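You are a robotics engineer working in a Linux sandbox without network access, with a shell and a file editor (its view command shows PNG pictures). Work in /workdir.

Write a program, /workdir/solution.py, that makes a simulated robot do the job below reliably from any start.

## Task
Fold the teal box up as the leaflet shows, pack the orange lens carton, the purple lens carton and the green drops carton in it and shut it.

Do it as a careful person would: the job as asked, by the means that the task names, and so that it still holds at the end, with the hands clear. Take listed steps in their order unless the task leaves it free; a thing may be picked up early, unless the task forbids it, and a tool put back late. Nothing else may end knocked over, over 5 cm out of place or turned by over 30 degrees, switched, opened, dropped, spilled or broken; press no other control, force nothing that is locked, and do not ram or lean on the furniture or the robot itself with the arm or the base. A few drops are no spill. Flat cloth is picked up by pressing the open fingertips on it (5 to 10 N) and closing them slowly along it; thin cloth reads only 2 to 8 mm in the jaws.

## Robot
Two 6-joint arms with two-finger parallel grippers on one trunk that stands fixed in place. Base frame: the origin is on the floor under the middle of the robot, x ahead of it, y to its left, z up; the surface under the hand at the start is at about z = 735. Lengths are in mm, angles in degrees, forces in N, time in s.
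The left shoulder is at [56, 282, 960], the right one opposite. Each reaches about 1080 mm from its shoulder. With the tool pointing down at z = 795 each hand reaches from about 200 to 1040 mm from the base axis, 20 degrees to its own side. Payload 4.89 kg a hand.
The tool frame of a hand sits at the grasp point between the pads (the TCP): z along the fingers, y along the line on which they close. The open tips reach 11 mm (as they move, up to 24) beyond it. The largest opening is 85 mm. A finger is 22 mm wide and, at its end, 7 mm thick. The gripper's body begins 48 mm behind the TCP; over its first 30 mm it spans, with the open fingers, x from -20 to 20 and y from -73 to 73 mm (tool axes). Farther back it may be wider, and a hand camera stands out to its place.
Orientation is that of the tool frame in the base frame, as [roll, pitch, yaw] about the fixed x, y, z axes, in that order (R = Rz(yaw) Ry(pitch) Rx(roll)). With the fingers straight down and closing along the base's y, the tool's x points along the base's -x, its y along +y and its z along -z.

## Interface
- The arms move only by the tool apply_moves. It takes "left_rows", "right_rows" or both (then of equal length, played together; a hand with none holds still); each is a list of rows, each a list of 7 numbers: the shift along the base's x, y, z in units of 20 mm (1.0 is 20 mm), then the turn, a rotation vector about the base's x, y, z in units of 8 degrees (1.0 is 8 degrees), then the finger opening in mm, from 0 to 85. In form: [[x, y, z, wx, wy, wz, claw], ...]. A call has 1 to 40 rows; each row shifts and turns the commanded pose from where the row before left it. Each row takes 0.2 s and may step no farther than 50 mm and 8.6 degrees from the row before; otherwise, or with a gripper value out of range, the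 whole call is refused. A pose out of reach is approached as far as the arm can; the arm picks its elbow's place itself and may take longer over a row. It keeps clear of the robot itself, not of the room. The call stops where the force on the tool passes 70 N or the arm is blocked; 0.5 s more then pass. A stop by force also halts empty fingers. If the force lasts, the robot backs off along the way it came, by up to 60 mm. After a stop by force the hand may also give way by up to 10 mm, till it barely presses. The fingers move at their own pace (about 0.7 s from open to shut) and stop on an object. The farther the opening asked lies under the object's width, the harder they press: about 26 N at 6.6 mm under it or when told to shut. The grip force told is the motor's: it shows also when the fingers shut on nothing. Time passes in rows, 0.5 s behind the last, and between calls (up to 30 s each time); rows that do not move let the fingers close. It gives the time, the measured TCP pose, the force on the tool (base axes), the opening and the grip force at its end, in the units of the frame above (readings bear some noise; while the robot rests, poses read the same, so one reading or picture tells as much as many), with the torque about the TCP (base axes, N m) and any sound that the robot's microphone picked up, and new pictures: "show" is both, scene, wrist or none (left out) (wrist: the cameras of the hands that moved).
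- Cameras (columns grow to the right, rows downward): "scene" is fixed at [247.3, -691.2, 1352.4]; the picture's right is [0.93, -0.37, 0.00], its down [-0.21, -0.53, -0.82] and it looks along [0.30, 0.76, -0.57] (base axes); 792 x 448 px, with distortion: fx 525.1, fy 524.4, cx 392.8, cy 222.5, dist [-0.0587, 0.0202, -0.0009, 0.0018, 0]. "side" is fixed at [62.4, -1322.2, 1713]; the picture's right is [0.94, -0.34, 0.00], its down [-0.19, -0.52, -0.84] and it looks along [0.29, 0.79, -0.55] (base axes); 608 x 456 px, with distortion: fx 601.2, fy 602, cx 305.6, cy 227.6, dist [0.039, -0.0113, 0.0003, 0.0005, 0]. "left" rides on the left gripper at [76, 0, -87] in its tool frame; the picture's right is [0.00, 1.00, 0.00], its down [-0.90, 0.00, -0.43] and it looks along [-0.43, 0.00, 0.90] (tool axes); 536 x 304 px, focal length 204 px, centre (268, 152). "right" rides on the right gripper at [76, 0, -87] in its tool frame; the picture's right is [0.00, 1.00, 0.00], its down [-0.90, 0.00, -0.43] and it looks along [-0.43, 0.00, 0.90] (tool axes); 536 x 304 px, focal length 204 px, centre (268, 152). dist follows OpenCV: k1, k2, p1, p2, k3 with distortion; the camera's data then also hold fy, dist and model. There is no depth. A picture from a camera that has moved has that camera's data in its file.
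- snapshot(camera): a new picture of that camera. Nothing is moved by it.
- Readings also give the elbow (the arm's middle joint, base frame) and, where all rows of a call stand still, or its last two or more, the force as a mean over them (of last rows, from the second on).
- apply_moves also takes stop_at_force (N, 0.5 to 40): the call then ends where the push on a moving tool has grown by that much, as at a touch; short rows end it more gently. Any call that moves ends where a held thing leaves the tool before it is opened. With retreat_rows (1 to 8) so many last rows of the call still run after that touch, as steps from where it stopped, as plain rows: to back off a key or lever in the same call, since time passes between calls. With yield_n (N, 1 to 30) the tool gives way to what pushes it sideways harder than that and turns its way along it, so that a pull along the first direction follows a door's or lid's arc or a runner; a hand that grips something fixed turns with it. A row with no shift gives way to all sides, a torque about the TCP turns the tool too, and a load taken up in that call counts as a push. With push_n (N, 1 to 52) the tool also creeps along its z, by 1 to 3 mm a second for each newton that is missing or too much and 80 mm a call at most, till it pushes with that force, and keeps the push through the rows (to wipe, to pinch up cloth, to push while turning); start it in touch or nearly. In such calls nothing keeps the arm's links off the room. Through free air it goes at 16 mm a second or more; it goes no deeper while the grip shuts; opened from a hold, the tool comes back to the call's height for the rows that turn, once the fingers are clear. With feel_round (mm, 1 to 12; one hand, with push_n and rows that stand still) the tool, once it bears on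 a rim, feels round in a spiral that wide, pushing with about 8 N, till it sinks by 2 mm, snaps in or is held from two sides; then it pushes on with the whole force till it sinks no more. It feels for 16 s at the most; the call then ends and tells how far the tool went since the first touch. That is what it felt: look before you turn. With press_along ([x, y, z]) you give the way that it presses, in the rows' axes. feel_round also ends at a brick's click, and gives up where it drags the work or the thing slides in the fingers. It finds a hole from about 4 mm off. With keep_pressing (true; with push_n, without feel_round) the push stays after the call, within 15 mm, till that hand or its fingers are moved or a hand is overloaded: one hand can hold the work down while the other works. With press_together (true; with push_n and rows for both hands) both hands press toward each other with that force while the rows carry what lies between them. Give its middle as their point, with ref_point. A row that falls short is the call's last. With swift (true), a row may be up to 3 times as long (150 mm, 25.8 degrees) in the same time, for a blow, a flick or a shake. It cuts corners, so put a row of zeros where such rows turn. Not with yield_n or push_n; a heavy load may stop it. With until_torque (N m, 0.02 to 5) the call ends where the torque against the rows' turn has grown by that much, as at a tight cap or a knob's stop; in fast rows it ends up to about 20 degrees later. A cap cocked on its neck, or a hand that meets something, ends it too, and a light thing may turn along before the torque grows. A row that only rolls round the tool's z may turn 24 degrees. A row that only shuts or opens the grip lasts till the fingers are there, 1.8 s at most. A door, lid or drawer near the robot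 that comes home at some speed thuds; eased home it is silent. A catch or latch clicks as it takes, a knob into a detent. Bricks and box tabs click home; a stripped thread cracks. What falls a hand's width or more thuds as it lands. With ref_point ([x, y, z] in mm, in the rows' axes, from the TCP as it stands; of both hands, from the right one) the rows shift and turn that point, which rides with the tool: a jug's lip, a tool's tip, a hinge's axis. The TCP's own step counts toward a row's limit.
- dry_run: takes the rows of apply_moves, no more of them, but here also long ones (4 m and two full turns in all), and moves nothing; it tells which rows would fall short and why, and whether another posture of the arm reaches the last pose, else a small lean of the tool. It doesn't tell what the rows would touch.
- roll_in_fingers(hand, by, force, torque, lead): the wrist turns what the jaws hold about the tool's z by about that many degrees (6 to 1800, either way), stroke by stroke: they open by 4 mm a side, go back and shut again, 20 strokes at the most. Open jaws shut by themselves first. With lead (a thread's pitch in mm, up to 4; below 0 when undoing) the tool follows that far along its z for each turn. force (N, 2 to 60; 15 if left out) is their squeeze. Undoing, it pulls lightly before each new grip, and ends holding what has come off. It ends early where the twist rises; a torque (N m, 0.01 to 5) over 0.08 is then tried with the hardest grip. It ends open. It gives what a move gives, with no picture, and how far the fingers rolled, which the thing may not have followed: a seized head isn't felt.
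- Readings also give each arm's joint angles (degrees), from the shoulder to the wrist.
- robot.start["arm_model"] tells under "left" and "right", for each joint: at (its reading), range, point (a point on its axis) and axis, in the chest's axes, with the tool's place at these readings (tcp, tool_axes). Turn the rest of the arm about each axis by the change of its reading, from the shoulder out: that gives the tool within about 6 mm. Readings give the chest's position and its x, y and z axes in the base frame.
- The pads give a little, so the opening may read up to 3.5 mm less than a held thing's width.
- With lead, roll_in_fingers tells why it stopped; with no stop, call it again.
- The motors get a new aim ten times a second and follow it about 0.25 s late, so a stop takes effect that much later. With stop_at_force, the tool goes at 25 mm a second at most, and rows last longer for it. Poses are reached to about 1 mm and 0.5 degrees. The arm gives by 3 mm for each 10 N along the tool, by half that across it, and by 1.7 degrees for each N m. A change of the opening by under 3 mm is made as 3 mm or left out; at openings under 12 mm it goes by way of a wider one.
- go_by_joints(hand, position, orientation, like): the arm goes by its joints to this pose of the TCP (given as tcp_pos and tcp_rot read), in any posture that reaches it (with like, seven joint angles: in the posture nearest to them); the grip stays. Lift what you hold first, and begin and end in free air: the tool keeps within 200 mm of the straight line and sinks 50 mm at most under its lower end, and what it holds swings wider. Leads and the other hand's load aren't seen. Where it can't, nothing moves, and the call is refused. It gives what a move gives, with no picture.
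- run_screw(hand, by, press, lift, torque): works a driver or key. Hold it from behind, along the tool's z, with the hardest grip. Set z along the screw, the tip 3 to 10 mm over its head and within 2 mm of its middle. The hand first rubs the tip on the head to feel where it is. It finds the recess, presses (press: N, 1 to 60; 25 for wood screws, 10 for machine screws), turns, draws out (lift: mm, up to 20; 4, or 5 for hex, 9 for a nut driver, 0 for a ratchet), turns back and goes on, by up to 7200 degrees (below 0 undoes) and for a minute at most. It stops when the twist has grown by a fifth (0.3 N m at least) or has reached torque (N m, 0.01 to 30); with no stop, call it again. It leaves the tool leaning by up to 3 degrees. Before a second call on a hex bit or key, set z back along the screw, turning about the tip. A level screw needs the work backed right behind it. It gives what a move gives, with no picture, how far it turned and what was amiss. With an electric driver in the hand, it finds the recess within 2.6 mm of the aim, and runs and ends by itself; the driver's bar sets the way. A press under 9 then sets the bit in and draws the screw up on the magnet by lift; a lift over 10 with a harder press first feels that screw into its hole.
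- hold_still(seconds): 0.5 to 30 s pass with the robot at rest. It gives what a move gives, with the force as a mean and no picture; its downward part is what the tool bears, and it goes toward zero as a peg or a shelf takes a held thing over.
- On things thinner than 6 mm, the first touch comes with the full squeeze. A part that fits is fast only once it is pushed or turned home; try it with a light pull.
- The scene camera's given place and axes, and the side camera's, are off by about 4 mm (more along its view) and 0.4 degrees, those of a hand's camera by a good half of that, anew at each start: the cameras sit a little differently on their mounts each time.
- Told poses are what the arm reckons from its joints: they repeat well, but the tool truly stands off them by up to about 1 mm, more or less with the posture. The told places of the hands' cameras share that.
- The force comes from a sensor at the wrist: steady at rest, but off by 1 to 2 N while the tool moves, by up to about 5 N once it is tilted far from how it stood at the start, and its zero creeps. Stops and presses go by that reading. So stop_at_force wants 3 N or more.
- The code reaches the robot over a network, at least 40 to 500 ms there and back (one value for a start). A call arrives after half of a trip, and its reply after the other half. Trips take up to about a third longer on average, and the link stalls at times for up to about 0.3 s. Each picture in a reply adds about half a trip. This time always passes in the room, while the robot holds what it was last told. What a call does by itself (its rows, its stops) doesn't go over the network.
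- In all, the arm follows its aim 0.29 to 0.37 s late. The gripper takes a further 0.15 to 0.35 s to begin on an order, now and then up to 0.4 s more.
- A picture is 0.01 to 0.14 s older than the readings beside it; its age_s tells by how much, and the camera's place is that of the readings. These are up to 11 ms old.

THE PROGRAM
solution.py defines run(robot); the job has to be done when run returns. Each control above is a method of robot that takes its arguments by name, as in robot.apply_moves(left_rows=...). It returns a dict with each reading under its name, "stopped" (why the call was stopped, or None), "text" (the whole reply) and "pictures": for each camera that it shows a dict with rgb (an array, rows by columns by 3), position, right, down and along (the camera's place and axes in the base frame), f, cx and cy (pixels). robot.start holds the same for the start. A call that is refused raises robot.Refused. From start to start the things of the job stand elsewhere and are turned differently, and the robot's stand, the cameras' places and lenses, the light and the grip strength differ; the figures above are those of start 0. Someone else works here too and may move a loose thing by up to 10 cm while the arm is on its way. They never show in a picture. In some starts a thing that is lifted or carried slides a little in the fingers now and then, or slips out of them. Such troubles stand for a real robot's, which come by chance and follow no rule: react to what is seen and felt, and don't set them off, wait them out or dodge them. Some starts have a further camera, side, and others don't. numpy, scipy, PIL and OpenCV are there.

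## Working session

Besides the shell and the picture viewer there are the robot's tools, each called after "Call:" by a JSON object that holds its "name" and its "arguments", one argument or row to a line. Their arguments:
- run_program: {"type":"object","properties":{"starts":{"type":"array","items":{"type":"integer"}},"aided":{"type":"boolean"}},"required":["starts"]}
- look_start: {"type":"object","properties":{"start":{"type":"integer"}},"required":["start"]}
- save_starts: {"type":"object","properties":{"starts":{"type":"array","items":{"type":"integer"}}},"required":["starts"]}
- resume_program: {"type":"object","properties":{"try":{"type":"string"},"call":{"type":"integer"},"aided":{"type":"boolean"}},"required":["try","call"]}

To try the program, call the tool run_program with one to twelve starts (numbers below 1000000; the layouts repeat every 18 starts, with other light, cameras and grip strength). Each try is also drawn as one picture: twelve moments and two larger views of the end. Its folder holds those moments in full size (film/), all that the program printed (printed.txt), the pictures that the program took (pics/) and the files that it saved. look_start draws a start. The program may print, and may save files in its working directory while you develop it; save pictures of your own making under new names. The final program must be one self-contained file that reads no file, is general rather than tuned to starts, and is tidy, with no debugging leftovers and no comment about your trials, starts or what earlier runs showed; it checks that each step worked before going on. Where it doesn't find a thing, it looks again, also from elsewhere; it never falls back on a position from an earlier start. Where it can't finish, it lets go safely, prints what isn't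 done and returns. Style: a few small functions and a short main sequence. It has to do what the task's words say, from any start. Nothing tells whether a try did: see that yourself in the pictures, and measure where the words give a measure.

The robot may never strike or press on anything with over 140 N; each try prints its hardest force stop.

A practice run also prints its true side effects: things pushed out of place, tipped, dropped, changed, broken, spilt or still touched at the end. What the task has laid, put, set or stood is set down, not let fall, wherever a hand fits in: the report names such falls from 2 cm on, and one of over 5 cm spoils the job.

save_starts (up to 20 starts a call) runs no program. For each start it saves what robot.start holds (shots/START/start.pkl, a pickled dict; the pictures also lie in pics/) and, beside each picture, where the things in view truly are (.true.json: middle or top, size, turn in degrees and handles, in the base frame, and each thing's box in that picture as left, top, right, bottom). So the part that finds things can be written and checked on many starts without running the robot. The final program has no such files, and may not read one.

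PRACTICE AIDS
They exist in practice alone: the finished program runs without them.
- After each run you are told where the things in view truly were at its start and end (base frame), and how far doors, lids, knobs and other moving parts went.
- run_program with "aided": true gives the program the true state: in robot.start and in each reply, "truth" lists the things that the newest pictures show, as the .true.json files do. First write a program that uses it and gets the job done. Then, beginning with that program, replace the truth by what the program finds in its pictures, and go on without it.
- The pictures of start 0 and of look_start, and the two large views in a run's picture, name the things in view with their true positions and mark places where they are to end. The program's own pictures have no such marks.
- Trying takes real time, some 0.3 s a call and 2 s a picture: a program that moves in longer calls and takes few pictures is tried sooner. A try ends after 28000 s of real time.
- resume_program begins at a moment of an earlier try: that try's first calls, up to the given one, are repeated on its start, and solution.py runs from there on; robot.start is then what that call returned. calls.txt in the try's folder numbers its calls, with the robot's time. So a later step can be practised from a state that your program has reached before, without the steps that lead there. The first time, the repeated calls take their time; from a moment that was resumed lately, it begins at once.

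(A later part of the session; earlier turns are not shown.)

Call:
{"name": "run_program", "arguments": {
  "starts": [72,73,76,78,79,81,82,83,85,86,87,89]
}}

```text
start 72: the program ran to its end; ended at 1122 s after 392 calls; force stops 0; side effects: none; picture: runs/066_start72/film.png
truly, at the start (base frame, mm): teal box middle [433.0, 164.0, 736.0], turned -35.0 degrees; orange lens carton middle [409.0, -90.0, 744.0], turned 121.0 degrees; teal box inside top [434.0, 166.0, 738.0], turned -35.0 degrees; purple lens carton middle [400.0, -223.0, 744.0], turned -96.0 degrees; green drops carton middle [565.0, -49.0, 744.0], turned 175.0 degrees; teal box right front ear middle [456.0, 17.0, 736.0], turned to -0.0 degrees (shut 90.0, open 0.0); teal box lid flap middle [608.0, 419.0, 736.0], turned to 0.0 degrees (shut 90.0, open 0.0); teal box right lid wing middle [631.0, 289.0, 736.0], turned to 0.0 degrees (shut 90.0, open 0.0); teal box lid middle [553.0, 338.0, 736.0], turned to 0.0 degrees (shut 90.0, open 0.0); teal box left lid wing middle [478.0, 394.0, 736.0], turned to 0.0 degrees (shut 90.0, open 0.0); teal box back wall middle [494.0, 253.0, 736.0], turned to -0.0 degrees (shut 90.0, open 0.0); teal box right back ear middle [578.0, 194.0, 736.0], turned to 0.0 degrees (shut 90.0, open 0.0); teal box inner wall middle [337.0, 26.0, 736.0], turned to -0.0 degrees (shut 90.0, open 0.0); teal box wall top middle [354.0, 51.0, 736.0], turned to -0.0 degrees (shut 90.0, open 0.0); teal box right side middle [518.0, 106.0, 736.0], turned to -0.0 degrees (shut 90.0, open 0.0); teal box left back ear middle [409.0, 311.0, 736.0], turned to 0.0 degrees (shut 90.0, open 0.0)
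truly, at the end (base frame, mm): teal box middle [460.0, -27.0, 736.0], turned 1.0 degrees; orange lens carton middle [502.0, -46.0, 747.0], turned -91.0 degrees; teal box inside top [460.0, -25.0, 738.0], turned 1.0 degrees; purple lens carton middle [441.0, -45.0, 747.0], turned -89.0 degrees; green drops carton middle [459.0, 25.0, 747.0], turned -180.0 degrees; teal box wall top middle [461.0, -106.0, 790.0], turned to 90.5 degrees (shut 90.0, open 0.0); teal box right front ear middle [509.0, -105.0, 763.0], turned to 89.6 degrees (shut 90.0, open 0.0); teal box front wall middle [461.0, -109.0, 763.0], turned to 89.5 degrees (shut 90.0, open 0.0); teal box lid flap middle [461.0, -97.0, 767.0], turned to 87.1 degrees (shut 90.0, open 0.0); teal box inner wall middle [461.0, -102.0, 763.0], turned to 88.8 degrees (shut 90.0, open 0.0); teal box left front ear middle [414.0, -106.0, 763.0], turned to 89.6 degrees (shut 90.0, open 0.0); teal box right back ear middle [506.0, 52.0, 763.0], turned to 89.5 degrees (shut 90.0, open 0.0); box leaflet middle [831.0, 111.0, 868.0], turned -73.0 degrees; teal box back wall middle [459.0, 56.0, 763.0], turned to 87.6 degrees (shut 90.0, open 0.0); teal box right lid wing middle [531.0, -22.0, 769.0], turned to 91.2 degrees (shut 90.0, open 0.0); teal box right side middle [537.0, -26.0, 763.0], turned to 89.5 degrees (shut 90.0, open 0.0)
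truly, parts that move: teal box right front ear turns from 90 (shut) to 0 (open) degrees: -0 at the start, -22.6 to 150.6 on the way, 89.6 at the end; teal box lid flap turns from 90 (shut) to 0 (open) degrees: 0 at the start, -10.1 to 102.3 on the way, 87.1 at the end; teal box right lid wing turns from 90 (shut) to 0 (open) degrees: 0 at the start, 0 to 156.1 on the way, 91.2 at the end; teal box lid turns from 90 (shut) to 0 (open) degrees: 0 at the start, -1.1 to 92.6 on the way, 92.6 at the end; teal box left lid wing turns from 90 (shut) to 0 (open) degrees: 0 at the start, 0 to 154.9 on the way, 90.5 at the end; teal box back wall turns from 90 (shut) to 0 (open) degrees: -0 at the start, -1.2 to 90.5 on the way, 87.6 at the end; teal box right back ear turns from 90 (shut) to 0 (open) degrees: 0 at the start, -22.6 to 150.7 on the way, 89.5 at the end; teal box inner wall turns from 90 (shut) to 0 (open) degrees: -0 at the start, -0 to 127 on the way, 88.8 at the end
The box is folded, packed and shut.

start 73: the program ran to its end; ended at 1262 s after 419 calls; force stops 0; side effects: none; picture: runs/066_start73/film.png
truly, at the start (base frame, mm): teal box middle [454.0, 60.0, 736.0], turned 33.0 degrees; orange lens carton middle [705.0, -192.0, 744.0], turned 29.0 degrees; teal box inside top [453.0, 61.0, 738.0], turned 33.0 degrees; purple lens carton middle [427.0, -228.0, 744.0], turned -87.0 degrees; green drops carton middle [545.0, -234.0, 744.0], turned 116.0 degrees; teal box right side middle [541.0, 116.0, 736.0], turned to -0.0 degrees (shut 90.0, open 0.0); teal box right back ear middle [482.0, 206.0, 736.0], turned to 0.0 degrees (shut 90.0, open 0.0); teal box right front ear middle [598.0, 25.0, 736.0], turned to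 -0.0 degrees (shut 90.0, open 0.0); teal box inner wall middle [544.0, -81.0, 736.0], turned to -0.0 degrees (shut 90.0, open 0.0); teal box back wall middle [395.0, 151.0, 736.0], turned to -0.0 degrees (shut 90.0, open 0.0); teal box left front ear middle [425.0, -86.0, 736.0], turned to -0.0 degrees (shut 90.0, open 0.0); teal box front wall middle [512.0, -31.0, 736.0], turned to -0.0 degrees (shut 90.0, open 0.0); teal box wall top middle [528.0, -56.0, 736.0], turned to -0.0 degrees (shut 90.0, open 0.0); teal box right lid wing middle [416.0, 290.0, 736.0], turned to 0.0 degrees (shut 90.0, open 0.0); box leaflet middle [917.0, -3.0, 868.0], turned -95.0 degrees; teal box lid middle [340.0, 238.0, 736.0], turned to -0.0 degrees (shut 90.0, open 0.0)
truly, at the end (base frame, mm): teal box middle [488.0, -24.0, 736.0], turned 0.0 degrees; orange lens carton middle [528.0, -43.0, 747.0], turned 89.0 degrees; teal box inside top [488.0, -22.0, 738.0], turned 0.0 degrees; purple lens carton middle [468.0, -43.0, 747.0], turned -90.0 degrees; green drops carton middle [487.0, 29.0, 747.0], turned -180.0 degrees; teal box wall top middle [488.0, -103.0, 790.0], turned to 89.9 degrees (shut 90.0, open 0.0); teal box right front ear middle [536.0, -102.0, 763.0], turned to 89.6 degrees (shut 90.0, open 0.0); teal box front wall middle [488.0, -106.0, 763.0], turned to 89.5 degrees (shut 90.0, open 0.0); teal box lid flap middle [488.0, -94.0, 767.0], turned to 87.0 degrees (shut 90.0, open 0.0); teal box inner wall middle [488.0, -99.0, 763.0], turned to 89.3 degrees (shut 90.0, open 0.0); teal box left front ear middle [441.0, -103.0, 763.0], turned to 89.6 degrees (shut 90.0, open 0.0); teal box right back ear middle [535.0, 55.0, 763.0], turned to 89.5 degrees (shut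 90.0, open 0.0); teal box back wall middle [487.0, 59.0, 763.0], turned to 87.6 degrees (shut 90.0, open 0.0); teal box lid middle [488.0, -17.0, 789.0], turned to 92.7 degrees (shut 90.0, open 0.0); teal box right lid wing middle [560.0, -20.0, 769.0], turned to 90.3 degrees (shut 90.0, open 0.0); teal box right side middle [565.0, -24.0, 763.0], turned to 89.3 degrees (shut 90.0, open 0.0)
truly, parts that move: teal box right side turns from 90 (shut) to 0 (open) degrees: -0 at the start, -0 to 145.4 on the way, 89.3 at the end; teal box right back ear turns from 90 (shut) to 0 (open) degrees: 0 at the start, -25 to 150.7 on the way, 89.5 at the end; teal box right front ear turns from 90 (shut) to 0 (open) degrees: -0 at the start, -25 to 150.9 on the way, 89.6 at the end; teal box inner wall turns from 90 (shut) to 0 (open) degrees: -0 at the start, -0 to 125.2 on the way, 89.3 at the end; teal box back wall turns from 90 (shut) to 0 (open) degrees: -0 at the start, -1.2 to 90.5 on the way, 87.6 at the end; teal box left front ear turns from 90 (shut) to 0 (open) degrees: -0 at the start, -22.8 to 151.3 on the way, 89.6 at the end; teal box front wall turns from 90 (shut) to 0 (open) degrees: -0 at the start, -0 to 90.5 on the way, 89.5 at the end; teal box wall top turns from 90 (shut) to 0 (open) degrees: -0 at the start, -0.1 to 92.4 on the way, 89.9 at the end
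The box is folded, packed and shut.

start 76: the program ran to its end; ended at 1072 s after 376 calls; force stops 0; side effects: none; picture: runs/066_start76/film.png
truly, at the start (base frame, mm): teal box middle [470.0, 240.0, 736.0], turned 13.0 degrees; orange lens carton middle [420.0, -185.0, 744.0], turned -81.0 degrees; teal box inside top [470.0, 242.0, 738.0], turned 13.0 degrees; purple lens carton middle [516.0, -77.0, 744.0], turned 136.0 degrees; green drops carton middle [313.0, -8.0, 744.0], turned -5.0 degrees; teal box right back ear middle [546.0, 368.0, 736.0], turned to 0.0 degrees (shut 90.0, open 0.0); teal box right lid wing middle [510.0, 470.0, 736.0], turned to 0.0 degrees (shut 90.0, open 0.0); box leaflet middle [758.0, 276.0, 868.0], turned -80.0 degrees; teal box right side middle [571.0, 264.0, 736.0], turned to -0.0 degrees (shut 90.0, open 0.0); teal box back wall middle [445.0, 345.0, 736.0], turned to -0.0 degrees (shut 90.0, open 0.0); teal box lid middle [421.0, 445.0, 736.0], turned to 0.0 degrees (shut 90.0, open 0.0); teal box lid flap middle [398.0, 541.0, 736.0], turned to 0.0 degrees (shut 90.0, open 0.0); teal box right front ear middle [596.0, 159.0, 736.0], turned to -0.0 degrees (shut 90.0, open 0.0); teal box inner wall middle [510.0, 77.0, 736.0], turned to -0.0 degrees (shut 90.0, open 0.0); teal box left back ear middle [345.0, 320.0, 736.0], turned to 0.0 degrees (shut 90.0, open 0.0); teal box left lid wing middle [331.0, 427.0, 736.0], turned to 0.0 degrees (shut 90.0, open 0.0)
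truly, at the end (base frame, mm): teal box middle [435.0, -102.0, 736.0], turned -1.0 degrees; orange lens carton middle [477.0, -120.0, 747.0], turned -92.0 degrees; teal box inside top [435.0, -100.0, 738.0], turned -1.0 degrees; purple lens carton middle [414.0, -119.0, 747.0], turned 89.0 degrees; green drops carton middle [434.0, -47.0, 747.0], turned -1.0 degrees; box leaflet middle [758.0, 276.0, 868.0], turned -80.0 degrees; teal box wall top middle [434.0, -180.0, 789.0], turned to 92.2 degrees (shut 90.0, open 0.0); teal box right front ear middle [481.0, -181.0, 763.0], turned to 89.6 degrees (shut 90.0, open 0.0); teal box front wall middle [434.0, -184.0, 763.0], turned to 89.5 degrees (shut 90.0, open 0.0); teal box lid flap middle [434.0, -172.0, 766.0], turned to 86.9 degrees (shut 90.0, open 0.0); teal box inner wall middle [434.0, -177.0, 763.0], turned to 87.0 degrees (shut 90.0, open 0.0); teal box right lid wing middle [507.0, -99.0, 768.0], turned to 90.4 degrees (shut 90.0, open 0.0); teal box right side middle [512.0, -103.0, 763.0], turned to 89.5 degrees (shut 90.0, open 0.0); teal box lid middle [435.0, -95.0, 789.0], turned to 92.8 degrees (shut 90.0, open 0.0); teal box left front ear middle [386.0, -180.0, 763.0], turned to 89.6 degrees (shut 90.0, open 0.0); teal box right back ear middle [483.0, -24.0, 763.0], turned to 89.5 degrees (shut 90.0, open 0.0)
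truly, parts that move: teal box right back ear turns from 90 (shut) to 0 (open) degrees: 0 at the start, -21.4 to 150.8 on the way, 89.5 at the end; teal box right lid wing turns from 90 (shut) to 0 (open) degrees: 0 at the start, 0 to 155 on the way, 90.4 at the end; teal box right side turns from 90 (shut) to 0 (open) degrees: -0 at the start, -0 to 144.1 on the way, 89.5 at the end; teal box back wall turns from 90 (shut) to 0 (open) degrees: -0 at the start, -1.5 to 90.5 on the way, 87.6 at the end; teal box lid turns from 90 (shut) to 0 (open) degrees: 0 at the start, -1.1 to 92.8 on the way, 92.8 at the end; teal box lid flap turns from 90 (shut) to 0 (open) degrees: 0 at the start, -9.8 to 102.2 on the way, 86.9 at the end; teal box right front ear turns from 90 (shut) to 0 (open) degrees: -0 at the start, -21.5 to 151.1 on the way, 89.6 at the end; teal box inner wall turns from 90 (shut) to 0 (open) degrees: -0 at the start, -0 to 124.5 on the way, 87 at the end
The box is folded, packed and shut.

start 78: the program ran to its end; ended at 1165 s after 384 calls; force stops 0; side effects: none; picture: runs/066_start78/film.png
truly, at the start (base frame, mm): teal box middle [502.0, 186.0, 736.0], turned -27.0 degrees; orange lens carton middle [510.0, -169.0, 744.0], turned -154.0 degrees; teal box inside top [503.0, 187.0, 738.0], turned -27.0 degrees; purple lens carton middle [323.0, -148.0, 744.0], turned 112.0 degrees; green drops carton middle [618.0, -67.0, 744.0], turned -14.0 degrees; teal box right lid wing middle [682.0, 335.0, 736.0], turned to 0.0 degrees (shut 90.0, open 0.0); teal box right back ear middle [643.0, 234.0, 736.0], turned to 0.0 degrees (shut 90.0, open 0.0); teal box lid middle [598.0, 374.0, 736.0], turned to 0.0 degrees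 (shut 90.0, open 0.0); teal box back wall middle [551.0, 282.0, 736.0], turned to -0.0 degrees (shut 90.0, open 0.0); teal box right side middle [594.0, 139.0, 736.0], turned to -0.0 degrees (shut 90.0, open 0.0); teal box lid flap middle [643.0, 461.0, 736.0], turned to 0.0 degrees (shut 90.0, open 0.0); teal box left lid wing middle [517.0, 419.0, 736.0], turned to 0.0 degrees (shut 90.0, open 0.0); teal box left back ear middle [459.0, 328.0, 736.0], turned to 0.0 degrees (shut 90.0, open 0.0); box leaflet middle [877.0, 80.0, 868.0], turned -73.0 degrees; teal box left side middle [410.0, 233.0, 736.0], turned to -0.0 degrees (shut 90.0, open 0.0); teal box right front ear middle [545.0, 43.0, 736.0], turned to -0.0 degrees (shut 90.0, open 0.0)
truly, at the end (base frame, mm): teal box middle [492.0, -24.0, 736.0], turned 0.0 degrees; orange lens carton middle [536.0, -43.0, 747.0], turned -91.0 degrees; teal box inside top [492.0, -23.0, 738.0], turned 0.0 degrees; green drops carton middle [491.0, 29.0, 747.0], turned 0.0 degrees; teal box wall top middle [493.0, -103.0, 790.0], turned to 89.7 degrees (shut 90.0, open 0.0); teal box right front ear middle [540.0, -103.0, 763.0], turned to 89.6 degrees (shut 90.0, open 0.0); teal box front wall middle [493.0, -106.0, 763.0], turned to 89.5 degrees (shut 90.0, open 0.0); teal box lid flap middle [493.0, -95.0, 767.0], turned to 87.2 degrees (shut 90.0, open 0.0); teal box inner wall middle [493.0, -99.0, 763.0], turned to 89.6 degrees (shut 90.0, open 0.0); teal box right back ear middle [539.0, 54.0, 763.0], turned to 89.5 degrees (shut 90.0, open 0.0); teal box back wall middle [492.0, 58.0, 763.0], turned to 87.6 degrees (shut 90.0, open 0.0); teal box lid middle [492.0, -17.0, 789.0], turned to 92.5 degrees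 (shut 90.0, open 0.0); teal box right lid wing middle [564.0, -20.0, 769.0], turned to 91.0 degrees (shut 90.0, open 0.0); teal box right side middle [569.0, -24.0, 763.0], turned to 89.3 degrees (shut 90.0, open 0.0); teal box left back ear middle [444.0, 54.0, 763.0], turned to 89.5 degrees (shut 90.0, open 0.0); teal box left lid wing middle [421.0, -21.0, 769.0], turned to 91.1 degrees (shut 90.0, open 0.0)
truly, parts that move: teal box right lid wing turns from 90 (shut) to 0 (open) degrees: 0 at the start, 0 to 155.7 on the way, 91 at the end; teal box right back ear turns from 90 (shut) to 0 (open) degrees: 0 at the start, -23.8 to 150.9 on the way, 89.5 at the end; teal box lid turns from 90 (shut) to 0 (open) degrees: 0 at the start, -1.1 to 92.5 on the way, 92.5 at the end; teal box back wall turns from 90 (shut) to 0 (open) degrees: -0 at the start, -1.4 to 90.5 on the way, 87.6 at the end; teal box right side turns from 90 (shut) to 0 (open) degrees: -0 at the start, -0 to 145 on the way, 89.3 at the end; teal box lid flap turns from 90 (shut) to 0 (open) degrees: 0 at the start, -10.9 to 103.1 on the way, 87.2 at the end; teal box left lid wing turns from 90 (shut) to 0 (open) degrees: 0 at the start, 0 to 155.7 on the way, 91.1 at the end; teal box left back ear turns from 90 (shut) to 0 (open) degrees: 0 at the start, -20.2 to 151 on the way, 89.5 at the end
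The box is folded, packed and shut.

start 79: the program ran to its end; ended at 1175 s after 385 calls; force stops 0; side effects: none; picture: runs/066_start79/film.png
truly, at the start (base frame, mm): teal box middle [463.0, 311.0, 736.0], turned -36.0 degrees; orange lens carton middle [362.0, -137.0, 744.0], turned 171.0 degrees; teal box inside top [464.0, 312.0, 738.0], turned -36.0 degrees; purple lens carton middle [380.0, -44.0, 744.0], turned -19.0 degrees; green drops carton middle [532.0, -165.0, 744.0], turned -131.0 degrees; teal box right back ear middle [609.0, 338.0, 736.0], turned to 0.0 degrees (shut 90.0, open 0.0); teal box back wall middle [526.0, 399.0, 736.0], turned to -0.0 degrees (shut 90.0, open 0.0); teal box right lid wing middle [663.0, 432.0, 736.0], turned to 0.0 degrees (shut 90.0, open 0.0); teal box lid middle [586.0, 483.0, 736.0], turned to 0.0 degrees (shut 90.0, open 0.0); teal box right side middle [547.0, 251.0, 736.0], turned to -0.0 degrees (shut 90.0, open 0.0); teal box left back ear middle [442.0, 458.0, 736.0], turned to 0.0 degrees (shut 90.0, open 0.0); teal box left lid wing middle [513.0, 539.0, 736.0], turned to 0.0 degrees (shut 90.0, open 0.0); teal box lid flap middle [643.0, 563.0, 736.0], turned to 0.0 degrees (shut 90.0, open 0.0); teal box left side middle [379.0, 371.0, 736.0], turned to -0.0 degrees (shut 90.0, open 0.0); box leaflet middle [829.0, 178.0, 868.0], turned -78.0 degrees; teal box right front ear middle [484.0, 164.0, 736.0], turned to -0.0 degrees (shut 90.0, open 0.0)
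truly, at the end (base frame, mm): teal box middle [468.0, -24.0, 736.0], turned 0.0 degrees; orange lens carton middle [510.0, -42.0, 747.0], turned -91.0 degrees; teal box inside top [468.0, -22.0, 738.0], turned 0.0 degrees; purple lens carton middle [448.0, -44.0, 747.0], turned -90.0 degrees; green drops carton middle [468.0, 28.0, 747.0], turned -179.0 degrees; teal box wall top middle [468.0, -103.0, 790.0], turned to 88.2 degrees (shut 90.0, open 0.0); teal box right front ear middle [516.0, -102.0, 763.0], turned to 89.6 degrees (shut 90.0, open 0.0); box leaflet middle [829.0, 178.0, 868.0], turned -78.0 degrees; teal box front wall middle [468.0, -106.0, 763.0], turned to 89.5 degrees (shut 90.0, open 0.0); teal box lid flap middle [468.0, -94.0, 767.0], turned to 87.1 degrees (shut 90.0, open 0.0); teal box inner wall middle [468.0, -99.0, 764.0], turned to 91.1 degrees (shut 90.0, open 0.0); teal box right back ear middle [515.0, 55.0, 763.0], turned to 89.5 degrees (shut 90.0, open 0.0); teal box left front ear middle [421.0, -103.0, 763.0], turned to 89.6 degrees (shut 90.0, open 0.0); teal box back wall middle [467.0, 59.0, 763.0], turned to 87.6 degrees (shut 90.0, open 0.0); teal box right lid wing middle [539.0, -20.0, 769.0], turned to 91.3 degrees (shut 90.0, open 0.0); teal box lid middle [468.0, -17.0, 789.0], turned to 92.6 degrees (shut 90.0, open 0.0)
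truly, parts that move: teal box right back ear turns from 90 (shut) to 0 (open) degrees: 0 at the start, -23.9 to 150.2 on the way, 89.5 at the end; teal box back wall turns from 90 (shut) to 0 (open) degrees: -0 at the start, -1.5 to 90.5 on the way, 87.6 at the end; teal box right lid wing turns from 90 (shut) to 0 (open) degrees: 0 at the start, 0 to 156 on the way, 91.3 at the end; teal box lid turns from 90 (shut) to 0 (open) degrees: 0 at the start, -1.2 to 92.6 on the way, 92.6 at the end; teal box right side turns from 90 (shut) to 0 (open) degrees: -0 at the start, -0 to 145 on the way, 89.3 at the end; teal box left back ear turns from 90 (shut) to 0 (open) degrees: 0 at the start, -21.6 to 151.1 on the way, 89.5 at the end; teal box left lid wing turns from 90 (shut) to 0 (open) degrees: 0 at the start, 0 to 155.8 on the way, 91.2 at the end; teal box lid flap turns from 90 (shut) to 0 (open) degrees: 0 at the start, -10.2 to 101.2 on the way, 87.1 at the end
The box is folded, packed and shut.

start 81: the program ran to its end; ended at 1211 s after 381 calls; force stops 0; side effects: none; picture: runs/066_start81/film.png
truly, at the start (base frame, mm): teal box middle [460.0, 81.0, 736.0], turned -21.0 degrees; orange lens carton middle [415.0, -291.0, 744.0], turned 68.0 degrees; teal box inside top [460.0, 82.0, 738.0], turned -21.0 degrees; purple lens carton middle [543.0, -221.0, 744.0], turned -90.0 degrees; green drops carton middle [640.0, -127.0, 744.0], turned -50.0 degrees; teal box right back ear middle [594.0, 145.0, 736.0], turned to 0.0 degrees (shut 90.0, open 0.0); teal box back wall middle [498.0, 182.0, 736.0], turned to -0.0 degrees (shut 90.0, open 0.0); teal box right lid wing middle [622.0, 249.0, 736.0], turned to 0.0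 degrees (shut 90.0, open 0.0); teal box lid middle [534.0, 279.0, 736.0], turned to 0.0 degrees (shut 90.0, open 0.0); teal box right side middle [556.0, 44.0, 736.0], turned to -0.0 degrees (shut 90.0, open 0.0); box leaflet middle [835.0, 227.0, 868.0], turned -103.0 degrees; teal box left back ear middle [401.0, 218.0, 736.0], turned to 0.0 degrees (shut 90.0, open 0.0); teal box left lid wing middle [449.0, 314.0, 736.0], turned to 0.0 degrees (shut 90.0, open 0.0); teal box lid flap middle [569.0, 370.0, 736.0], turned to 0.0 degrees (shut 90.0, open 0.0); teal box left side middle [363.0, 117.0, 736.0], turned to -0.0 degrees (shut 90.0, open 0.0); teal box right front ear middle [518.0, -56.0, 736.0], turned to -0.0 degrees (shut 90.0, open 0.0)
truly, at the end (base frame, mm): teal box middle [471.0, -23.0, 736.0], turned 1.0 degrees; teal box inside top [471.0, -21.0, 738.0], turned 1.0 degrees; green drops carton middle [469.0, 31.0, 747.0], turned 1.0 degrees; teal box wall top middle [472.0, -101.0, 789.0], turned to 91.7 degrees (shut 90.0, open 0.0); box leaflet middle [835.0, 227.0, 868.0], turned -103.0 degrees; teal box front wall middle [472.0, -105.0, 763.0], turned to 89.5 degrees (shut 90.0, open 0.0); teal box lid flap middle [472.0, -93.0, 766.0], turned to 87.0 degrees (shut 90.0, open 0.0); teal box inner wall middle [472.0, -98.0, 763.0], turned to 87.5 degrees (shut 90.0, open 0.0); teal box right back ear middle [517.0, 56.0, 763.0], turned to 89.5 degrees (shut 90.0, open 0.0); teal box left front ear middle [425.0, -102.0, 763.0], turned to 89.6 degrees (shut 90.0, open 0.0); teal box back wall middle [470.0, 60.0, 763.0], turned to 87.6 degrees (shut 90.0, open 0.0); teal box lid middle [471.0, -16.0, 789.0], turned to 92.8 degrees (shut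 90.0, open 0.0); teal box right lid wing middle [543.0, -18.0, 768.0], turned to 91.4 degrees (shut 90.0, open 0.0); teal box right side middle [548.0, -22.0, 763.0], turned to 89.4 degrees (shut 90.0, open 0.0); teal box left back ear middle [422.0, 55.0, 763.0], turned to 89.5 degrees (shut 90.0, open 0.0); teal box left lid wing middle [399.0, -20.0, 768.0], turned to 90.8 degrees (shut 90.0, open 0.0)
truly, parts that move: teal box right back ear turns from 90 (shut) to 0 (open) degrees: 0 at the start, -24.9 to 150.7 on the way, 89.5 at the end; teal box back wall turns from 90 (shut) to 0 (open) degrees: -0 at the start, -1.5 to 90.5 on the way, 87.6 at the end; teal box right lid wing turns from 90 (shut) to 0 (open) degrees: 0 at the start, 0 to 156.3 on the way, 91.4 at the end; teal box lid turns from 90 (shut) to 0 (open) degrees: 0 at the start, -1.1 to 92.8 on the way, 92.8 at the end; teal box right side turns from 90 (shut) to 0 (open) degrees: -0 at the start, -0 to 145.3 on the way, 89.4 at the end; teal box left back ear turns from 90 (shut) to 0 (open) degrees: 0 at the start, -20.8 to 151.2 on the way, 89.5 at the end; teal box left lid wing turns from 90 (shut) to 0 (open) degrees: 0 at the start, 0 to 155.2 on the way, 90.8 at the end; teal box lid flap turns from 90 (shut) to 0 (open) degrees: 0 at the start, -10.6 to 102.7 on the way, 87 at the end
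The box is folded, packed and shut.

start 82: the program ran to its end; ended at 1140 s after 385 calls; force stops 0; side effects: none; picture: runs/066_start82/film.png
truly, at the start (base frame, mm): teal box middle [429.0, 249.0, 736.0], turned -24.0 degrees; orange lens carton middle [327.0, -17.0, 744.0], turned -29.0 degrees; teal box inside top [429.0, 251.0, 738.0], turned -24.0 degrees; purple lens carton middle [403.0, -130.0, 744.0], turned 170.0 degrees; green drops carton middle [525.0, -46.0, 744.0], turned 3.0 degrees; teal box lid flap middle [554.0, 532.0, 736.0], turned to 0.0 degrees (shut 90.0, open 0.0); teal box right lid wing middle [600.0, 408.0, 736.0], turned to 0.0 degrees (shut 90.0, open 0.0); teal box lid middle [514.0, 442.0, 736.0], turned to 0.0 degrees (shut 90.0, open 0.0); teal box left lid wing middle [431.0, 483.0, 736.0], turned to 0.0 degrees (shut 90.0, open 0.0); teal box back wall middle [473.0, 348.0, 736.0], turned to -0.0 degrees (shut 90.0, open 0.0); teal box right back ear middle [566.0, 306.0, 736.0], turned to 0.0 degrees (shut 90.0, open 0.0); teal box right front ear middle [479.0, 109.0, 736.0], turned to -0.0 degrees (shut 90.0, open 0.0); teal box left back ear middle [378.0, 389.0, 736.0], turned to 0.0 degrees (shut 90.0, open 0.0); teal box inner wall middle [361.0, 96.0, 736.0], turned to -0.0 degrees (shut 90.0, open 0.0); teal box wall top middle [373.0, 123.0, 736.0], turned to -0.0 degrees (shut 90.0, open 0.0); teal box front wall middle [385.0, 150.0, 736.0], turned to -0.0 degrees (shut 90.0, open 0.0)
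truly, at the end (base frame, mm): teal box middle [480.0, -27.0, 736.0], turned -1.0 degrees; teal box inside top [480.0, -25.0, 738.0], turned -1.0 degrees; green drops carton middle [479.0, 24.0, 747.0], turned -1.0 degrees; box leaflet middle [809.0, 210.0, 868.0], turned -85.0 degrees; teal box wall top middle [479.0, -105.0, 789.0], turned to 92.0 degrees (shut 90.0, open 0.0); teal box right front ear middle [527.0, -106.0, 763.0], turned to 89.6 degrees (shut 90.0, open 0.0); teal box front wall middle [479.0, -109.0, 763.0], turned to 89.5 degrees (shut 90.0, open 0.0); teal box lid flap middle [479.0, -97.0, 767.0], turned to 87.0 degrees (shut 90.0, open 0.0); teal box inner wall middle [479.0, -102.0, 763.0], turned to 87.2 degrees (shut 90.0, open 0.0); teal box left front ear middle [432.0, -105.0, 763.0], turned to 89.6 degrees (shut 90.0, open 0.0); teal box right back ear middle [528.0, 51.0, 763.0], turned to 89.5 degrees (shut 90.0, open 0.0); teal box back wall middle [481.0, 56.0, 763.0], turned to 87.6 degrees (shut 90.0, open 0.0); teal box lid middle [480.0, -20.0, 789.0], turned to 92.7 degrees (shut 90.0, open 0.0); teal box right lid wing middle [552.0, -24.0, 769.0], turned to 90.2 degrees (shut 90.0, open 0.0); teal box right side middle [557.0, -28.0, 763.0], turned to 89.5 degrees (shut 90.0, open 0.0); teal box left back ear middle [433.0, 52.0, 763.0], turned to 89.5 degrees (shut 90.0, open 0.0)
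truly, parts that move: teal box lid flap turns from 90 (shut) to 0 (open) degrees: 0 at the start, -10.1 to 103.7 on the way, 87 at the end; teal box right lid wing turns from 90 (shut) to 0 (open) degrees: 0 at the start, 0 to 154.5 on the way, 90.2 at the end; teal box lid turns from 90 (shut) to 0 (open) degrees: 0 at the start, -1.1 to 92.7 on the way, 92.7 at the end; teal box left lid wing turns from 90 (shut) to 0 (open) degrees: 0 at the start, 0 to 155.3 on the way, 90.7 at the end; teal box back wall turns from 90 (shut) to 0 (open) degrees: -0 at the start, -1.4 to 90.5 on the way, 87.6 at the end; teal box right back ear turns from 90 (shut) to 0 (open) degrees: 0 at the start, -25 to 151 on the way, 89.5 at the end; teal box right front ear turns from 90 (shut) to 0 (open) degrees: -0 at the start, -25.1 to 150.2 on the way, 89.6 at the end; teal box left back ear turns from 90 (shut) to 0 (open) degrees: 0 at the start, -19.1 to 151.5 on the way, 89.5 at the end
The box is folded, packed and shut.

start 83: the program ran to its end; ended at 1091 s after 386 calls; force stops 0; side effects: none; picture: runs/066_start83/film.png
truly, at the start (base frame, mm): teal box middle [584.0, 203.0, 736.0], turned 10.0 degrees; orange lens carton middle [371.0, -185.0, 744.0], turned 57.0 degrees; teal box inside top [584.0, 205.0, 738.0], turned 10.0 degrees; purple lens carton middle [605.0, -129.0, 744.0], turned 116.0 degrees; green drops carton middle [376.0, 121.0, 744.0], turned 166.0 degrees; teal box right back ear middle [668.0, 326.0, 736.0], turned to 0.0 degrees (shut 90.0, open 0.0); teal box right lid wing middle [640.0, 430.0, 736.0], turned to 0.0 degrees (shut 90.0, open 0.0); teal box lid middle [549.0, 411.0, 736.0], turned to 0.0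 degrees (shut 90.0, open 0.0); teal box back wall middle [566.0, 310.0, 736.0], turned to -0.0 degrees (shut 90.0, open 0.0); teal box right side middle [686.0, 220.0, 736.0], turned to -0.0 degrees (shut 90.0, open 0.0); box leaflet middle [874.0, 193.0, 868.0], turned -87.0 degrees; teal box lid flap middle [533.0, 508.0, 736.0], turned to 0.0 degrees (shut 90.0, open 0.0); teal box left lid wing middle [457.0, 399.0, 736.0], turned to 0.0 degrees (shut 90.0, open 0.0); teal box inner wall middle [612.0, 38.0, 736.0], turned to -0.0 degrees (shut 90.0, open 0.0); teal box left back ear middle [465.0, 292.0, 736.0], turned to 0.0 degrees (shut 90.0, open 0.0); teal box wall top middle [607.0, 67.0, 736.0], turned to -0.0 degrees (shut 90.0, open 0.0)
truly, at the end (base frame, mm): teal box middle [505.0, -24.0, 736.0], turned 0.0 degrees; orange lens carton middle [548.0, -42.0, 747.0], turned -91.0 degrees; teal box inside top [505.0, -22.0, 738.0], turned 0.0 degrees; purple lens carton middle [488.0, -42.0, 747.0], turned 90.0 degrees; green drops carton middle [505.0, 29.0, 747.0], turned 180.0 degrees; teal box wall top middle [505.0, -102.0, 790.0], turned to 90.2 degrees (shut 90.0, open 0.0); teal box right front ear middle [553.0, -102.0, 763.0], turned to 89.6 degrees (shut 90.0, open 0.0); teal box front wall middle [505.0, -106.0, 763.0], turned to 89.5 degrees (shut 90.0, open 0.0); teal box lid flap middle [505.0, -94.0, 768.0], turned to 87.5 degrees (shut 90.0, open 0.0); teal box inner wall middle [505.0, -99.0, 763.0], turned to 89.0 degrees (shut 90.0, open 0.0); teal box left front ear middle [458.0, -102.0, 763.0], turned to 89.6 degrees (shut 90.0, open 0.0); teal box right back ear middle [553.0, 55.0, 763.0], turned to 89.5 degrees (shut 90.0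, open 0.0); teal box back wall middle [505.0, 59.0, 763.0], turned to 87.6 degrees (shut 90.0, open 0.0); box leaflet middle [874.0, 193.0, 868.0], turned -87.0 degrees; teal box lid middle [505.0, -17.0, 790.0], turned to 92.2 degrees (shut 90.0, open 0.0); teal box right lid wing middle [577.0, -20.0, 769.0], turned to 90.2 degrees (shut 90.0, open 0.0)
truly, parts that move: teal box right back ear turns from 90 (shut) to 0 (open) degrees: 0 at the start, -21.9 to 150.2 on the way, 89.5 at the end; teal box right lid wing turns from 90 (shut) to 0 (open) degrees: 0 at the start, 0 to 154.4 on the way, 90.2 at the end; teal box lid turns from 90 (shut) to 0 (open) degrees: 0 at the start, -1.1 to 92.2 on the way, 92.2 at the end; teal box back wall turns from 90 (shut) to 0 (open) degrees: -0 at the start, -1.3 to 90.5 on the way, 87.6 at the end; teal box right side turns from 90 (shut) to 0 (open) degrees: -0 at the start, -0 to 144.3 on the way, 89.3 at the end; teal box lid flap turns from 90 (shut) to 0 (open) degrees: 0 at the start, -10.7 to 99.9 on the way, 87.5 at the end; teal box left lid wing turns from 90 (shut) to 0 (open) degrees: 0 at the start, 0 to 156.3 on the way, 91.2 at the end; teal box inner wall turns from 90 (shut) to 0 (open) degrees: -0 at the start, -0 to 122.8 on the way, 89 at the end
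The box is folded, packed and shut.

start 85: the program ran to its end; ended at 1226 s after 387 calls; force stops 0; side effects: none; picture: runs/066_start85/film.png
truly, at the start (base frame, mm): teal box middle [522.0, 128.0, 736.0], turned 15.0 degrees; orange lens carton middle [679.0, -192.0, 744.0], turned 64.0 degrees; teal box inside top [522.0, 129.0, 738.0], turned 15.0 degrees; purple lens carton middle [514.0, -176.0, 744.0], turned 150.0 degrees; green drops carton middle [320.0, -105.0, 744.0], turned 120.0 degrees; teal box back wall middle [494.0, 232.0, 736.0], turned to -0.0 degrees (shut 90.0, open 0.0); teal box right back ear middle [594.0, 258.0, 736.0], turned to 0.0 degrees (shut 90.0, open 0.0); teal box right side middle [622.0, 155.0, 736.0], turned to -0.0 degrees (shut 90.0, open 0.0); teal box left back ear middle [395.0, 205.0, 736.0], turned to 0.0 degrees (shut 90.0, open 0.0); teal box left side middle [423.0, 101.0, 736.0], turned to -0.0 degrees (shut 90.0, open 0.0); teal box lid middle [468.0, 332.0, 736.0], turned to 0.0 degrees (shut 90.0, open 0.0); teal box front wall middle [550.0, 23.0, 736.0], turned to -0.0 degrees (shut 90.0, open 0.0); teal box right lid wing middle [556.0, 359.0, 736.0], turned to 0.0 degrees (shut 90.0, open 0.0); teal box right front ear middle [650.0, 51.0, 736.0], turned to -0.0 degrees (shut 90.0, open 0.0); teal box left lid wing middle [378.0, 311.0, 736.0], turned to 0.0 degrees (shut 90.0, open 0.0); teal box wall top middle [558.0, -6.0, 736.0], turned to -0.0 degrees (shut 90.0, open 0.0)
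truly, at the end (base frame, mm): teal box middle [479.0, -18.0, 736.0], turned 0.0 degrees; orange lens carton middle [520.0, -35.0, 747.0], turned 88.0 degrees; teal box inside top [479.0, -16.0, 738.0], turned 0.0 degrees; purple lens carton middle [459.0, -35.0, 747.0], turned 90.0 degrees; green drops carton middle [478.0, 36.0, 747.0], turned -1.0 degrees; teal box wall top middle [478.0, -96.0, 789.0], turned to 92.1 degrees (shut 90.0, open 0.0); teal box right front ear middle [526.0, -97.0, 763.0], turned to 89.6 degrees (shut 90.0, open 0.0); teal box front wall middle [478.0, -100.0, 763.0], turned to 89.5 degrees (shut 90.0, open 0.0); teal box lid flap middle [478.0, -88.0, 767.0], turned to 87.0 degrees (shut 90.0, open 0.0); teal box inner wall middle [478.0, -93.0, 763.0], turned to 87.2 degrees (shut 90.0, open 0.0); teal box right back ear middle [526.0, 60.0, 763.0], turned to 89.5 degrees (shut 90.0, open 0.0); teal box left front ear middle [431.0, -96.0, 763.0], turned to 89.6 degrees (shut 90.0, open 0.0); teal box back wall middle [479.0, 65.0, 763.0], turned to 87.6 degrees (shut 90.0, open 0.0); box leaflet middle [858.0, 143.0, 868.0], turned -72.0 degrees; teal box lid middle [479.0, -11.0, 789.0], turned to 92.7 degrees (shut 90.0, open 0.0); teal box right lid wing middle [550.0, -14.0, 769.0], turned to 91.3 degrees (shut 90.0, open 0.0)
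truly, parts that move: teal box back wall turns from 90 (shut) to 0 (open) degrees: -0 at the start, -1 to 90.5 on the way, 87.6 at the end; teal box right back ear turns from 90 (shut) to 0 (open) degrees: 0 at the start, -27.6 to 150.8 on the way, 89.5 at the end; teal box right side turns from 90 (shut) to 0 (open) degrees: -0 at the start, -0 to 146.3 on the way, 89.4 at the end; teal box left back ear turns from 90 (shut) to 0 (open) degrees: 0 at the start, -22.9 to 150.9 on the way, 89.5 at the end; teal box left side turns from 90 (shut) to 0 (open) degrees: -0 at the start, -0 to 144.7 on the way, 89.4 at the end; teal box lid turns from 90 (shut) to 0 (open) degrees: 0 at the start, -1.1 to 92.7 on the way, 92.7 at the end; teal box front wall turns from 90 (shut) to 0 (open) degrees: -0 at the start, -0 to 90.5 on the way, 89.5 at the end; teal box right lid wing turns from 90 (shut) to 0 (open) degrees: 0 at the start, 0 to 156 on the way, 91.3 at the end
The box is folded, packed and shut.

start 86: the program ran to its end; ended at 1099 s after 378 calls; force stops 0; side effects: none; picture: runs/066_start86/film.png
truly, at the start (base frame, mm): teal box middle [473.0, 245.0, 736.0], turned 26.0 degrees; orange lens carton middle [368.0, -80.0, 744.0], turned 67.0 degrees; teal box inside top [472.0, 247.0, 738.0], turned 26.0 degrees; purple lens carton middle [488.0, -85.0, 744.0], turned 156.0 degrees; green drops carton middle [676.0, -17.0, 744.0], turned -12.0 degrees; box leaflet middle [807.0, 337.0, 868.0], turned -94.0 degrees; teal box inner wall middle [546.0, 94.0, 736.0], turned to -0.0 degrees (shut 90.0, open 0.0); teal box wall top middle [533.0, 121.0, 736.0], turned to -0.0 degrees (shut 90.0, open 0.0); teal box front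 wall middle [520.0, 148.0, 736.0], turned to -0.0 degrees (shut 90.0, open 0.0); teal box left front ear middle [427.0, 103.0, 736.0], turned to -0.0 degrees (shut 90.0, open 0.0); teal box right side middle [566.0, 290.0, 736.0], turned to -0.0 degrees (shut 90.0, open 0.0); teal box right front ear middle [613.0, 193.0, 736.0], turned to -0.0 degrees (shut 90.0, open 0.0); teal box right back ear middle [519.0, 387.0, 736.0], turned to 0.0 degrees (shut 90.0, open 0.0); teal box right lid wing middle [463.0, 479.0, 736.0], turned to 0.0 degrees (shut 90.0, open 0.0); teal box back wall middle [426.0, 343.0, 736.0], turned to -0.0 degrees (shut 90.0, open 0.0); teal box left side middle [380.0, 200.0, 736.0], turned to -0.0 degrees (shut 90.0, open 0.0)
truly, at the end (base frame, mm): teal box middle [488.0, -23.0, 736.0], turned 0.0 degrees; orange lens carton middle [529.0, -42.0, 747.0], turned -92.0 degrees; teal box inside top [488.0, -21.0, 738.0], turned 0.0 degrees; purple lens carton middle [469.0, -41.0, 747.0], turned -90.0 degrees; green drops carton middle [488.0, 30.0, 747.0], turned 0.0 degrees; box leaflet middle [807.0, 337.0, 868.0], turned -94.0 degrees; teal box wall top middle [488.0, -102.0, 789.0], turned to 92.5 degrees (shut 90.0, open 0.0); teal box right front ear middle [535.0, -102.0, 763.0], turned to 89.6 degrees (shut 90.0, open 0.0); teal box front wall middle [488.0, -105.0, 763.0], turned to 89.5 degrees (shut 90.0, open 0.0); teal box lid flap middle [488.0, -93.0, 767.0], turned to 87.0 degrees (shut 90.0, open 0.0); teal box inner wall middle [488.0, -98.0, 763.0], turned to 86.7 degrees (shut 90.0, open 0.0); teal box left front ear middle [441.0, -101.0, 763.0], turned to 89.6 degrees (shut 90.0, open 0.0); teal box right back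 ear middle [536.0, 55.0, 763.0], turned to 89.5 degrees (shut 90.0, open 0.0); teal box back wall middle [489.0, 60.0, 763.0], turned to 87.6 degrees (shut 90.0, open 0.0); teal box lid middle [488.0, -16.0, 789.0], turned to 92.7 degrees (shut 90.0, open 0.0); teal box right lid wing middle [560.0, -19.0, 769.0], turned to 90.7 degrees (shut 90.0, open 0.0)
truly, parts that move: teal box inner wall turns from 90 (shut) to 0 (open) degrees: -0 at the start, -0 to 123.8 on the way, 86.7 at the end; teal box wall top turns from 90 (shut) to 0 (open) degrees: -0 at the start, -0.1 to 95 on the way, 92.5 at the end; teal box front wall turns from 90 (shut) to 0 (open) degrees: -0 at the start, -0 to 90.5 on the way, 89.5 at the end; teal box left front ear turns from 90 (shut) to 0 (open) degrees: -0 at the start, -19.7 to 151.5 on the way, 89.6 at the end; teal box right side turns from 90 (shut) to 0 (open) degrees: -0 at the start, -0 to 143.6 on the way, 89.5 at the end; teal box right front ear turns from 90 (shut) to 0 (open) degrees: -0 at the start, -19.9 to 150.6 on the way, 89.6 at the end; teal box right back ear turns from 90 (shut) to 0 (open) degrees: 0 at the start, -19.9 to 150.8 on the way, 89.5 at the end; teal box right lid wing turns from 90 (shut) to 0 (open) degrees: 0 at the start, 0 to 155.2 on the way, 90.7 at the end
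The box is folded, packed and shut.

start 87: the program ran to its end; ended at 1251 s after 429 calls; force stops 0; side effects: none; picture: runs/066_start87/film.png
truly, at the start (base frame, mm): teal box middle [647.0, 108.0, 736.0], turned -15.0 degrees; orange lens carton middle [370.0, -140.0, 744.0], turned 115.0 degrees; teal box inside top [648.0, 110.0, 738.0], turned -15.0 degrees; purple lens carton middle [593.0, -312.0, 744.0], turned 22.0 degrees; green drops carton middle [484.0, -177.0, 744.0], turned 162.0 degrees; teal box left back ear middle [576.0, 239.0, 736.0], turned to 0.0 degrees (shut 90.0, open 0.0); teal box left side middle [548.0, 135.0, 736.0], turned to -0.0 degrees (shut 90.0, open 0.0); teal box back wall middle [676.0, 213.0, 736.0], turned to -0.0 degrees (shut 90.0, open 0.0); teal box left lid wing middle [614.0, 339.0, 736.0], turned to 0.0 degrees (shut 90.0, open 0.0); teal box lid middle [702.0, 312.0, 736.0], turned to 0.0 degrees (shut 90.0, open 0.0); teal box left front ear middle [520.0, 31.0, 736.0], turned to -0.0 degrees (shut 90.0, open 0.0); teal box right back ear middle [775.0, 185.0, 736.0], turned to 0.0 degrees (shut 90.0, open 0.0); teal box inner wall middle [604.0, -54.0, 736.0], turned to -0.0 degrees (shut 90.0, open 0.0); teal box front wall middle [619.0, 3.0, 736.0], turned to -0.0 degrees (shut 90.0, open 0.0); teal box right side middle [747.0, 81.0, 736.0], turned to -0.0 degrees (shut 90.0, open 0.0); teal box right lid wing middle [793.0, 291.0, 736.0], turned to 0.0 degrees (shut 90.0, open 0.0)
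truly, at the end (base frame, mm): teal box middle [496.0, -24.0, 736.0], turned -1.0 degrees; orange lens carton middle [538.0, -43.0, 747.0], turned -92.0 degrees; teal box inside top [496.0, -22.0, 738.0], turned -1.0 degrees; green drops carton middle [496.0, 30.0, 747.0], turned 179.0 degrees; teal box wall top middle [495.0, -103.0, 789.0], turned to 92.7 degrees (shut 90.0, open 0.0); teal box right front ear middle [543.0, -103.0, 763.0], turned to 89.6 degrees (shut 90.0, open 0.0); teal box front wall middle [495.0, -106.0, 763.0], turned to 89.5 degrees (shut 90.0, open 0.0); teal box lid flap middle [495.0, -94.0, 768.0], turned to 87.4 degrees (shut 90.0, open 0.0); teal box inner wall middle [495.0, -99.0, 763.0], turned to 86.5 degrees (shut 90.0, open 0.0); teal box left front ear middle [448.0, -102.0, 763.0], turned to 89.6 degrees (shut 90.0, open 0.0); teal box right back ear middle [545.0, 54.0, 763.0], turned to 89.5 degrees (shut 90.0, open 0.0); teal box back wall middle [497.0, 59.0, 763.0], turned to 87.6 degrees (shut 90.0, open 0.0); teal box lid middle [496.0, -17.0, 790.0], turned to 92.3 degrees (shut 90.0, open 0.0); teal box right lid wing middle [568.0, -21.0, 769.0], turned to 90.7 degrees (shut 90.0, open 0.0); teal box right side middle [573.0, -25.0, 763.0], turned to 89.5 degrees (shut 90.0, open 0.0); teal box left back ear middle [450.0, 55.0, 763.0], turned to 89.5 degrees (shut 90.0, open 0.0)
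truly, parts that move: teal box left back ear turns from 90 (shut) to 0 (open) degrees: 0 at the start, -17.7 to 150.9 on the way, 89.5 at the end; teal box left side turns from 90 (shut) to 0 (open) degrees: -0 at the start, -0 to 142.9 on the way, 89.5 at the end; teal box back wall turns from 90 (shut) to 0 (open) degrees: -0 at the start, -1.6 to 90.5 on the way, 87.6 at the end; teal box left lid wing turns from 90 (shut) to 0 (open) degrees: 0 at the start, 0 to 155.3 on the way, 90.8 at the end; teal box lid turns from 90 (shut) to 0 (open) degrees: 0 at the start, -1.1 to 92.3 on the way, 92.3 at the end; teal box left front ear turns from 90 (shut) to 0 (open) degrees: -0 at the start, -17.7 to 151 on the way, 89.6 at the end; teal box right back ear turns from 90 (shut) to 0 (open) degrees: 0 at the start, -18.2 to 150.5 on the way, 89.5 at the end; teal box inner wall turns from 90 (shut) to 0 (open) degrees: -0 at the start, -0 to 124.5 on the way, 86.5 at the end
Could not pack the cartons: the orange lens carton slipped
The box is folded, packed and shut.

start 89: the program ran to its end; ended at 1262 s after 383 calls; force stops 0; side effects: none; picture: runs/066_start89/film.png
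truly, at the start (base frame, mm): teal box middle [743.0, 220.0, 736.0], turned -174.0 degrees; orange lens carton middle [625.0, -198.0, 744.0], turned 32.0 degrees; teal box inside top [743.0, 218.0, 738.0], turned -174.0 degrees; purple lens carton middle [807.0, -258.0, 744.0], turned -165.0 degrees; green drops carton middle [599.0, -75.0, 744.0], turned -170.0 degrees; teal box right front ear middle [629.0, 316.0, 736.0], turned to -0.0 degrees (shut 90.0, open 0.0); teal box wall top middle [729.0, 358.0, 736.0], turned to -0.0 degrees (shut 90.0, open 0.0); teal box inner wall middle [726.0, 387.0, 736.0], turned to -0.0 degrees (shut 90.0, open 0.0); teal box front wall middle [732.0, 328.0, 736.0], turned to -0.0 degrees (shut 90.0, open 0.0); teal box right side middle [641.0, 209.0, 736.0], turned to -0.0 degrees (shut 90.0, open 0.0); teal box left front ear middle [834.0, 338.0, 736.0], turned to -0.0 degrees (shut 90.0, open 0.0); teal box right back ear middle [652.0, 102.0, 736.0], turned to 0.0 degrees (shut 90.0, open 0.0); teal box left side middle [846.0, 231.0, 736.0], turned to -0.0 degrees (shut 90.0, open 0.0); teal box back wall middle [755.0, 112.0, 736.0], turned to -0.0 degrees (shut 90.0, open 0.0); teal box lid flap middle [776.0, -88.0, 736.0], turned to 0.0 degrees (shut 90.0, open 0.0); teal box right lid wing middle [674.0, -3.0, 736.0], turned to 0.0 degrees (shut 90.0, open 0.0)
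truly, at the end (base frame, mm): teal box middle [716.0, 76.0, 736.0], turned -178.0 degrees; orange lens carton middle [673.0, 94.0, 747.0], turned -89.0 degrees; teal box inside top [716.0, 75.0, 738.0], turned -178.0 degrees; purple lens carton middle [735.0, 94.0, 747.0], turned 92.0 degrees; green drops carton middle [717.0, 23.0, 747.0], turned -178.0 degrees; teal box wall top middle [713.0, 155.0, 790.0], turned to 90.2 degrees (shut 90.0, open 0.0); teal box right front ear middle [666.0, 153.0, 763.0], turned to 89.6 degrees (shut 90.0, open 0.0); teal box front wall middle [713.0, 158.0, 763.0], turned to 89.5 degrees (shut 90.0, open 0.0); teal box lid flap middle [714.0, 146.0, 767.0], turned to 87.1 degrees (shut 90.0, open 0.0); teal box inner wall middle [713.0, 151.0, 763.0], turned to 89.0 degrees (shut 90.0, open 0.0); teal box right lid wing middle [644.0, 70.0, 769.0], turned to 90.7 degrees (shut 90.0, open 0.0); teal box right side middle [639.0, 74.0, 763.0], turned to 89.3 degrees (shut 90.0, open 0.0); teal box lid middle [716.0, 69.0, 789.0], turned to 92.6 degrees (shut 90.0, open 0.0); teal box left lid wing middle [788.0, 74.0, 769.0], turned to 89.7 degrees (shut 90.0, open 0.0); teal box left side middle [792.0, 78.0, 763.0], turned to 89.3 degrees (shut 90.0, open 0.0); teal box right back ear middle [670.0, -3.0, 763.0], turned to 89.5 degrees (shut 90.0, open 0.0)
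truly, parts that move: teal box right front ear turns from 90 (shut) to 0 (open) degrees: -0 at the start, -19.3 to 151.1 on the way, 89.6 at the end; teal box wall top turns from 90 (shut) to 0 (open) degrees: -0 at the start, -0.3 to 92.1 on the way, 90.2 at the end; teal box inner wall turns from 90 (shut) to 0 (open) degrees: -0 at the start, -0 to 124.8 on the way, 89 at the end; teal box front wall turns from 90 (shut) to 0 (open) degrees: -0 at the start, -0 to 90.5 on the way, 89.5 at the end; teal box right side turns from 90 (shut) to 0 (open) degrees: -0 at the start, -0 to 143.3 on the way, 89.3 at the end; teal box left front ear turns from 90 (shut) to 0 (open) degrees: -0 at the start, -26.6 to 151.2 on the way, 89.6 at the end; teal box right back ear turns from 90 (shut) to 0 (open) degrees: 0 at the start, -19.3 to 150.9 on the way, 89.5 at the end; teal box left side turns from 90 (shut) to 0 (open) degrees: -0 at the start, -0 to 146.1 on the way, 89.3 at the end
The box is folded, packed and shut.
```

```bash
cd /workdir; ls runs/066_start81 runs/066_start81/film; ls runs/066_start81/pics | grep png | tail -8; cat runs/066_start*/printed.txt | sort | uniq -c; for d in runs/066_start*; do grep -icE 'left the tool|held thing' $d/calls.txt; done | tr '\n' ' '; tail -3 runs/066_start81/calls.txt | cut -c1-200
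python3 - <<'E'
import glob,numpy as np
from PIL import Image,ImageDraw
ds=sorted(glob.glob('/workdir/runs/066_start*'))
W,H=400,227
for name,k in (('packed',-3),('shut',-1)):
    M=Image.new('RGB',(4*W,3*H))
    for i,d in enumerate(ds):
        p=sorted([f for f in glob.glob(d+'/pics/*.png') if 'left' in f or 'right' in f],key=lambda f:int(f.split('/')[-1].split('_')[0]))
        im=Image.open(p[k]).convert('RGB').resize((W,H)); ImageDraw.Draw(im).text((4,4),d.split('start')[-1],fill='yellow'); M.paste(im,(i%4*W,i//4*H))
    M.save(f'/workdir/v/066_{name}.png')
E
```

```text
runs/066_start81:
calls.txt
film
film.png
pics
printed.txt
solution.py

runs/066_start81/film:
00_0s.png
01_57s.png
02_89s.png
03_119s.png
04_194s.png
05_294s.png
06_389s.png
07_490s.png
08_614s.png
09_766s.png
10_1002s.png
11_1211s.png
383_right.png
386_right.png
391_right.png
399_right.png
401_right.png
403_right.png
405_right.png
425_right.png
      1 Could not pack the cartons: the orange lens carton slipped
     12 The box is folded, packed and shut.
0 0 0 0 0 0 0 0 0 0 0 0 379 1190.4 s snapshot
380 1207.6 s apply_moves
381 1211.3 s apply_moves
```

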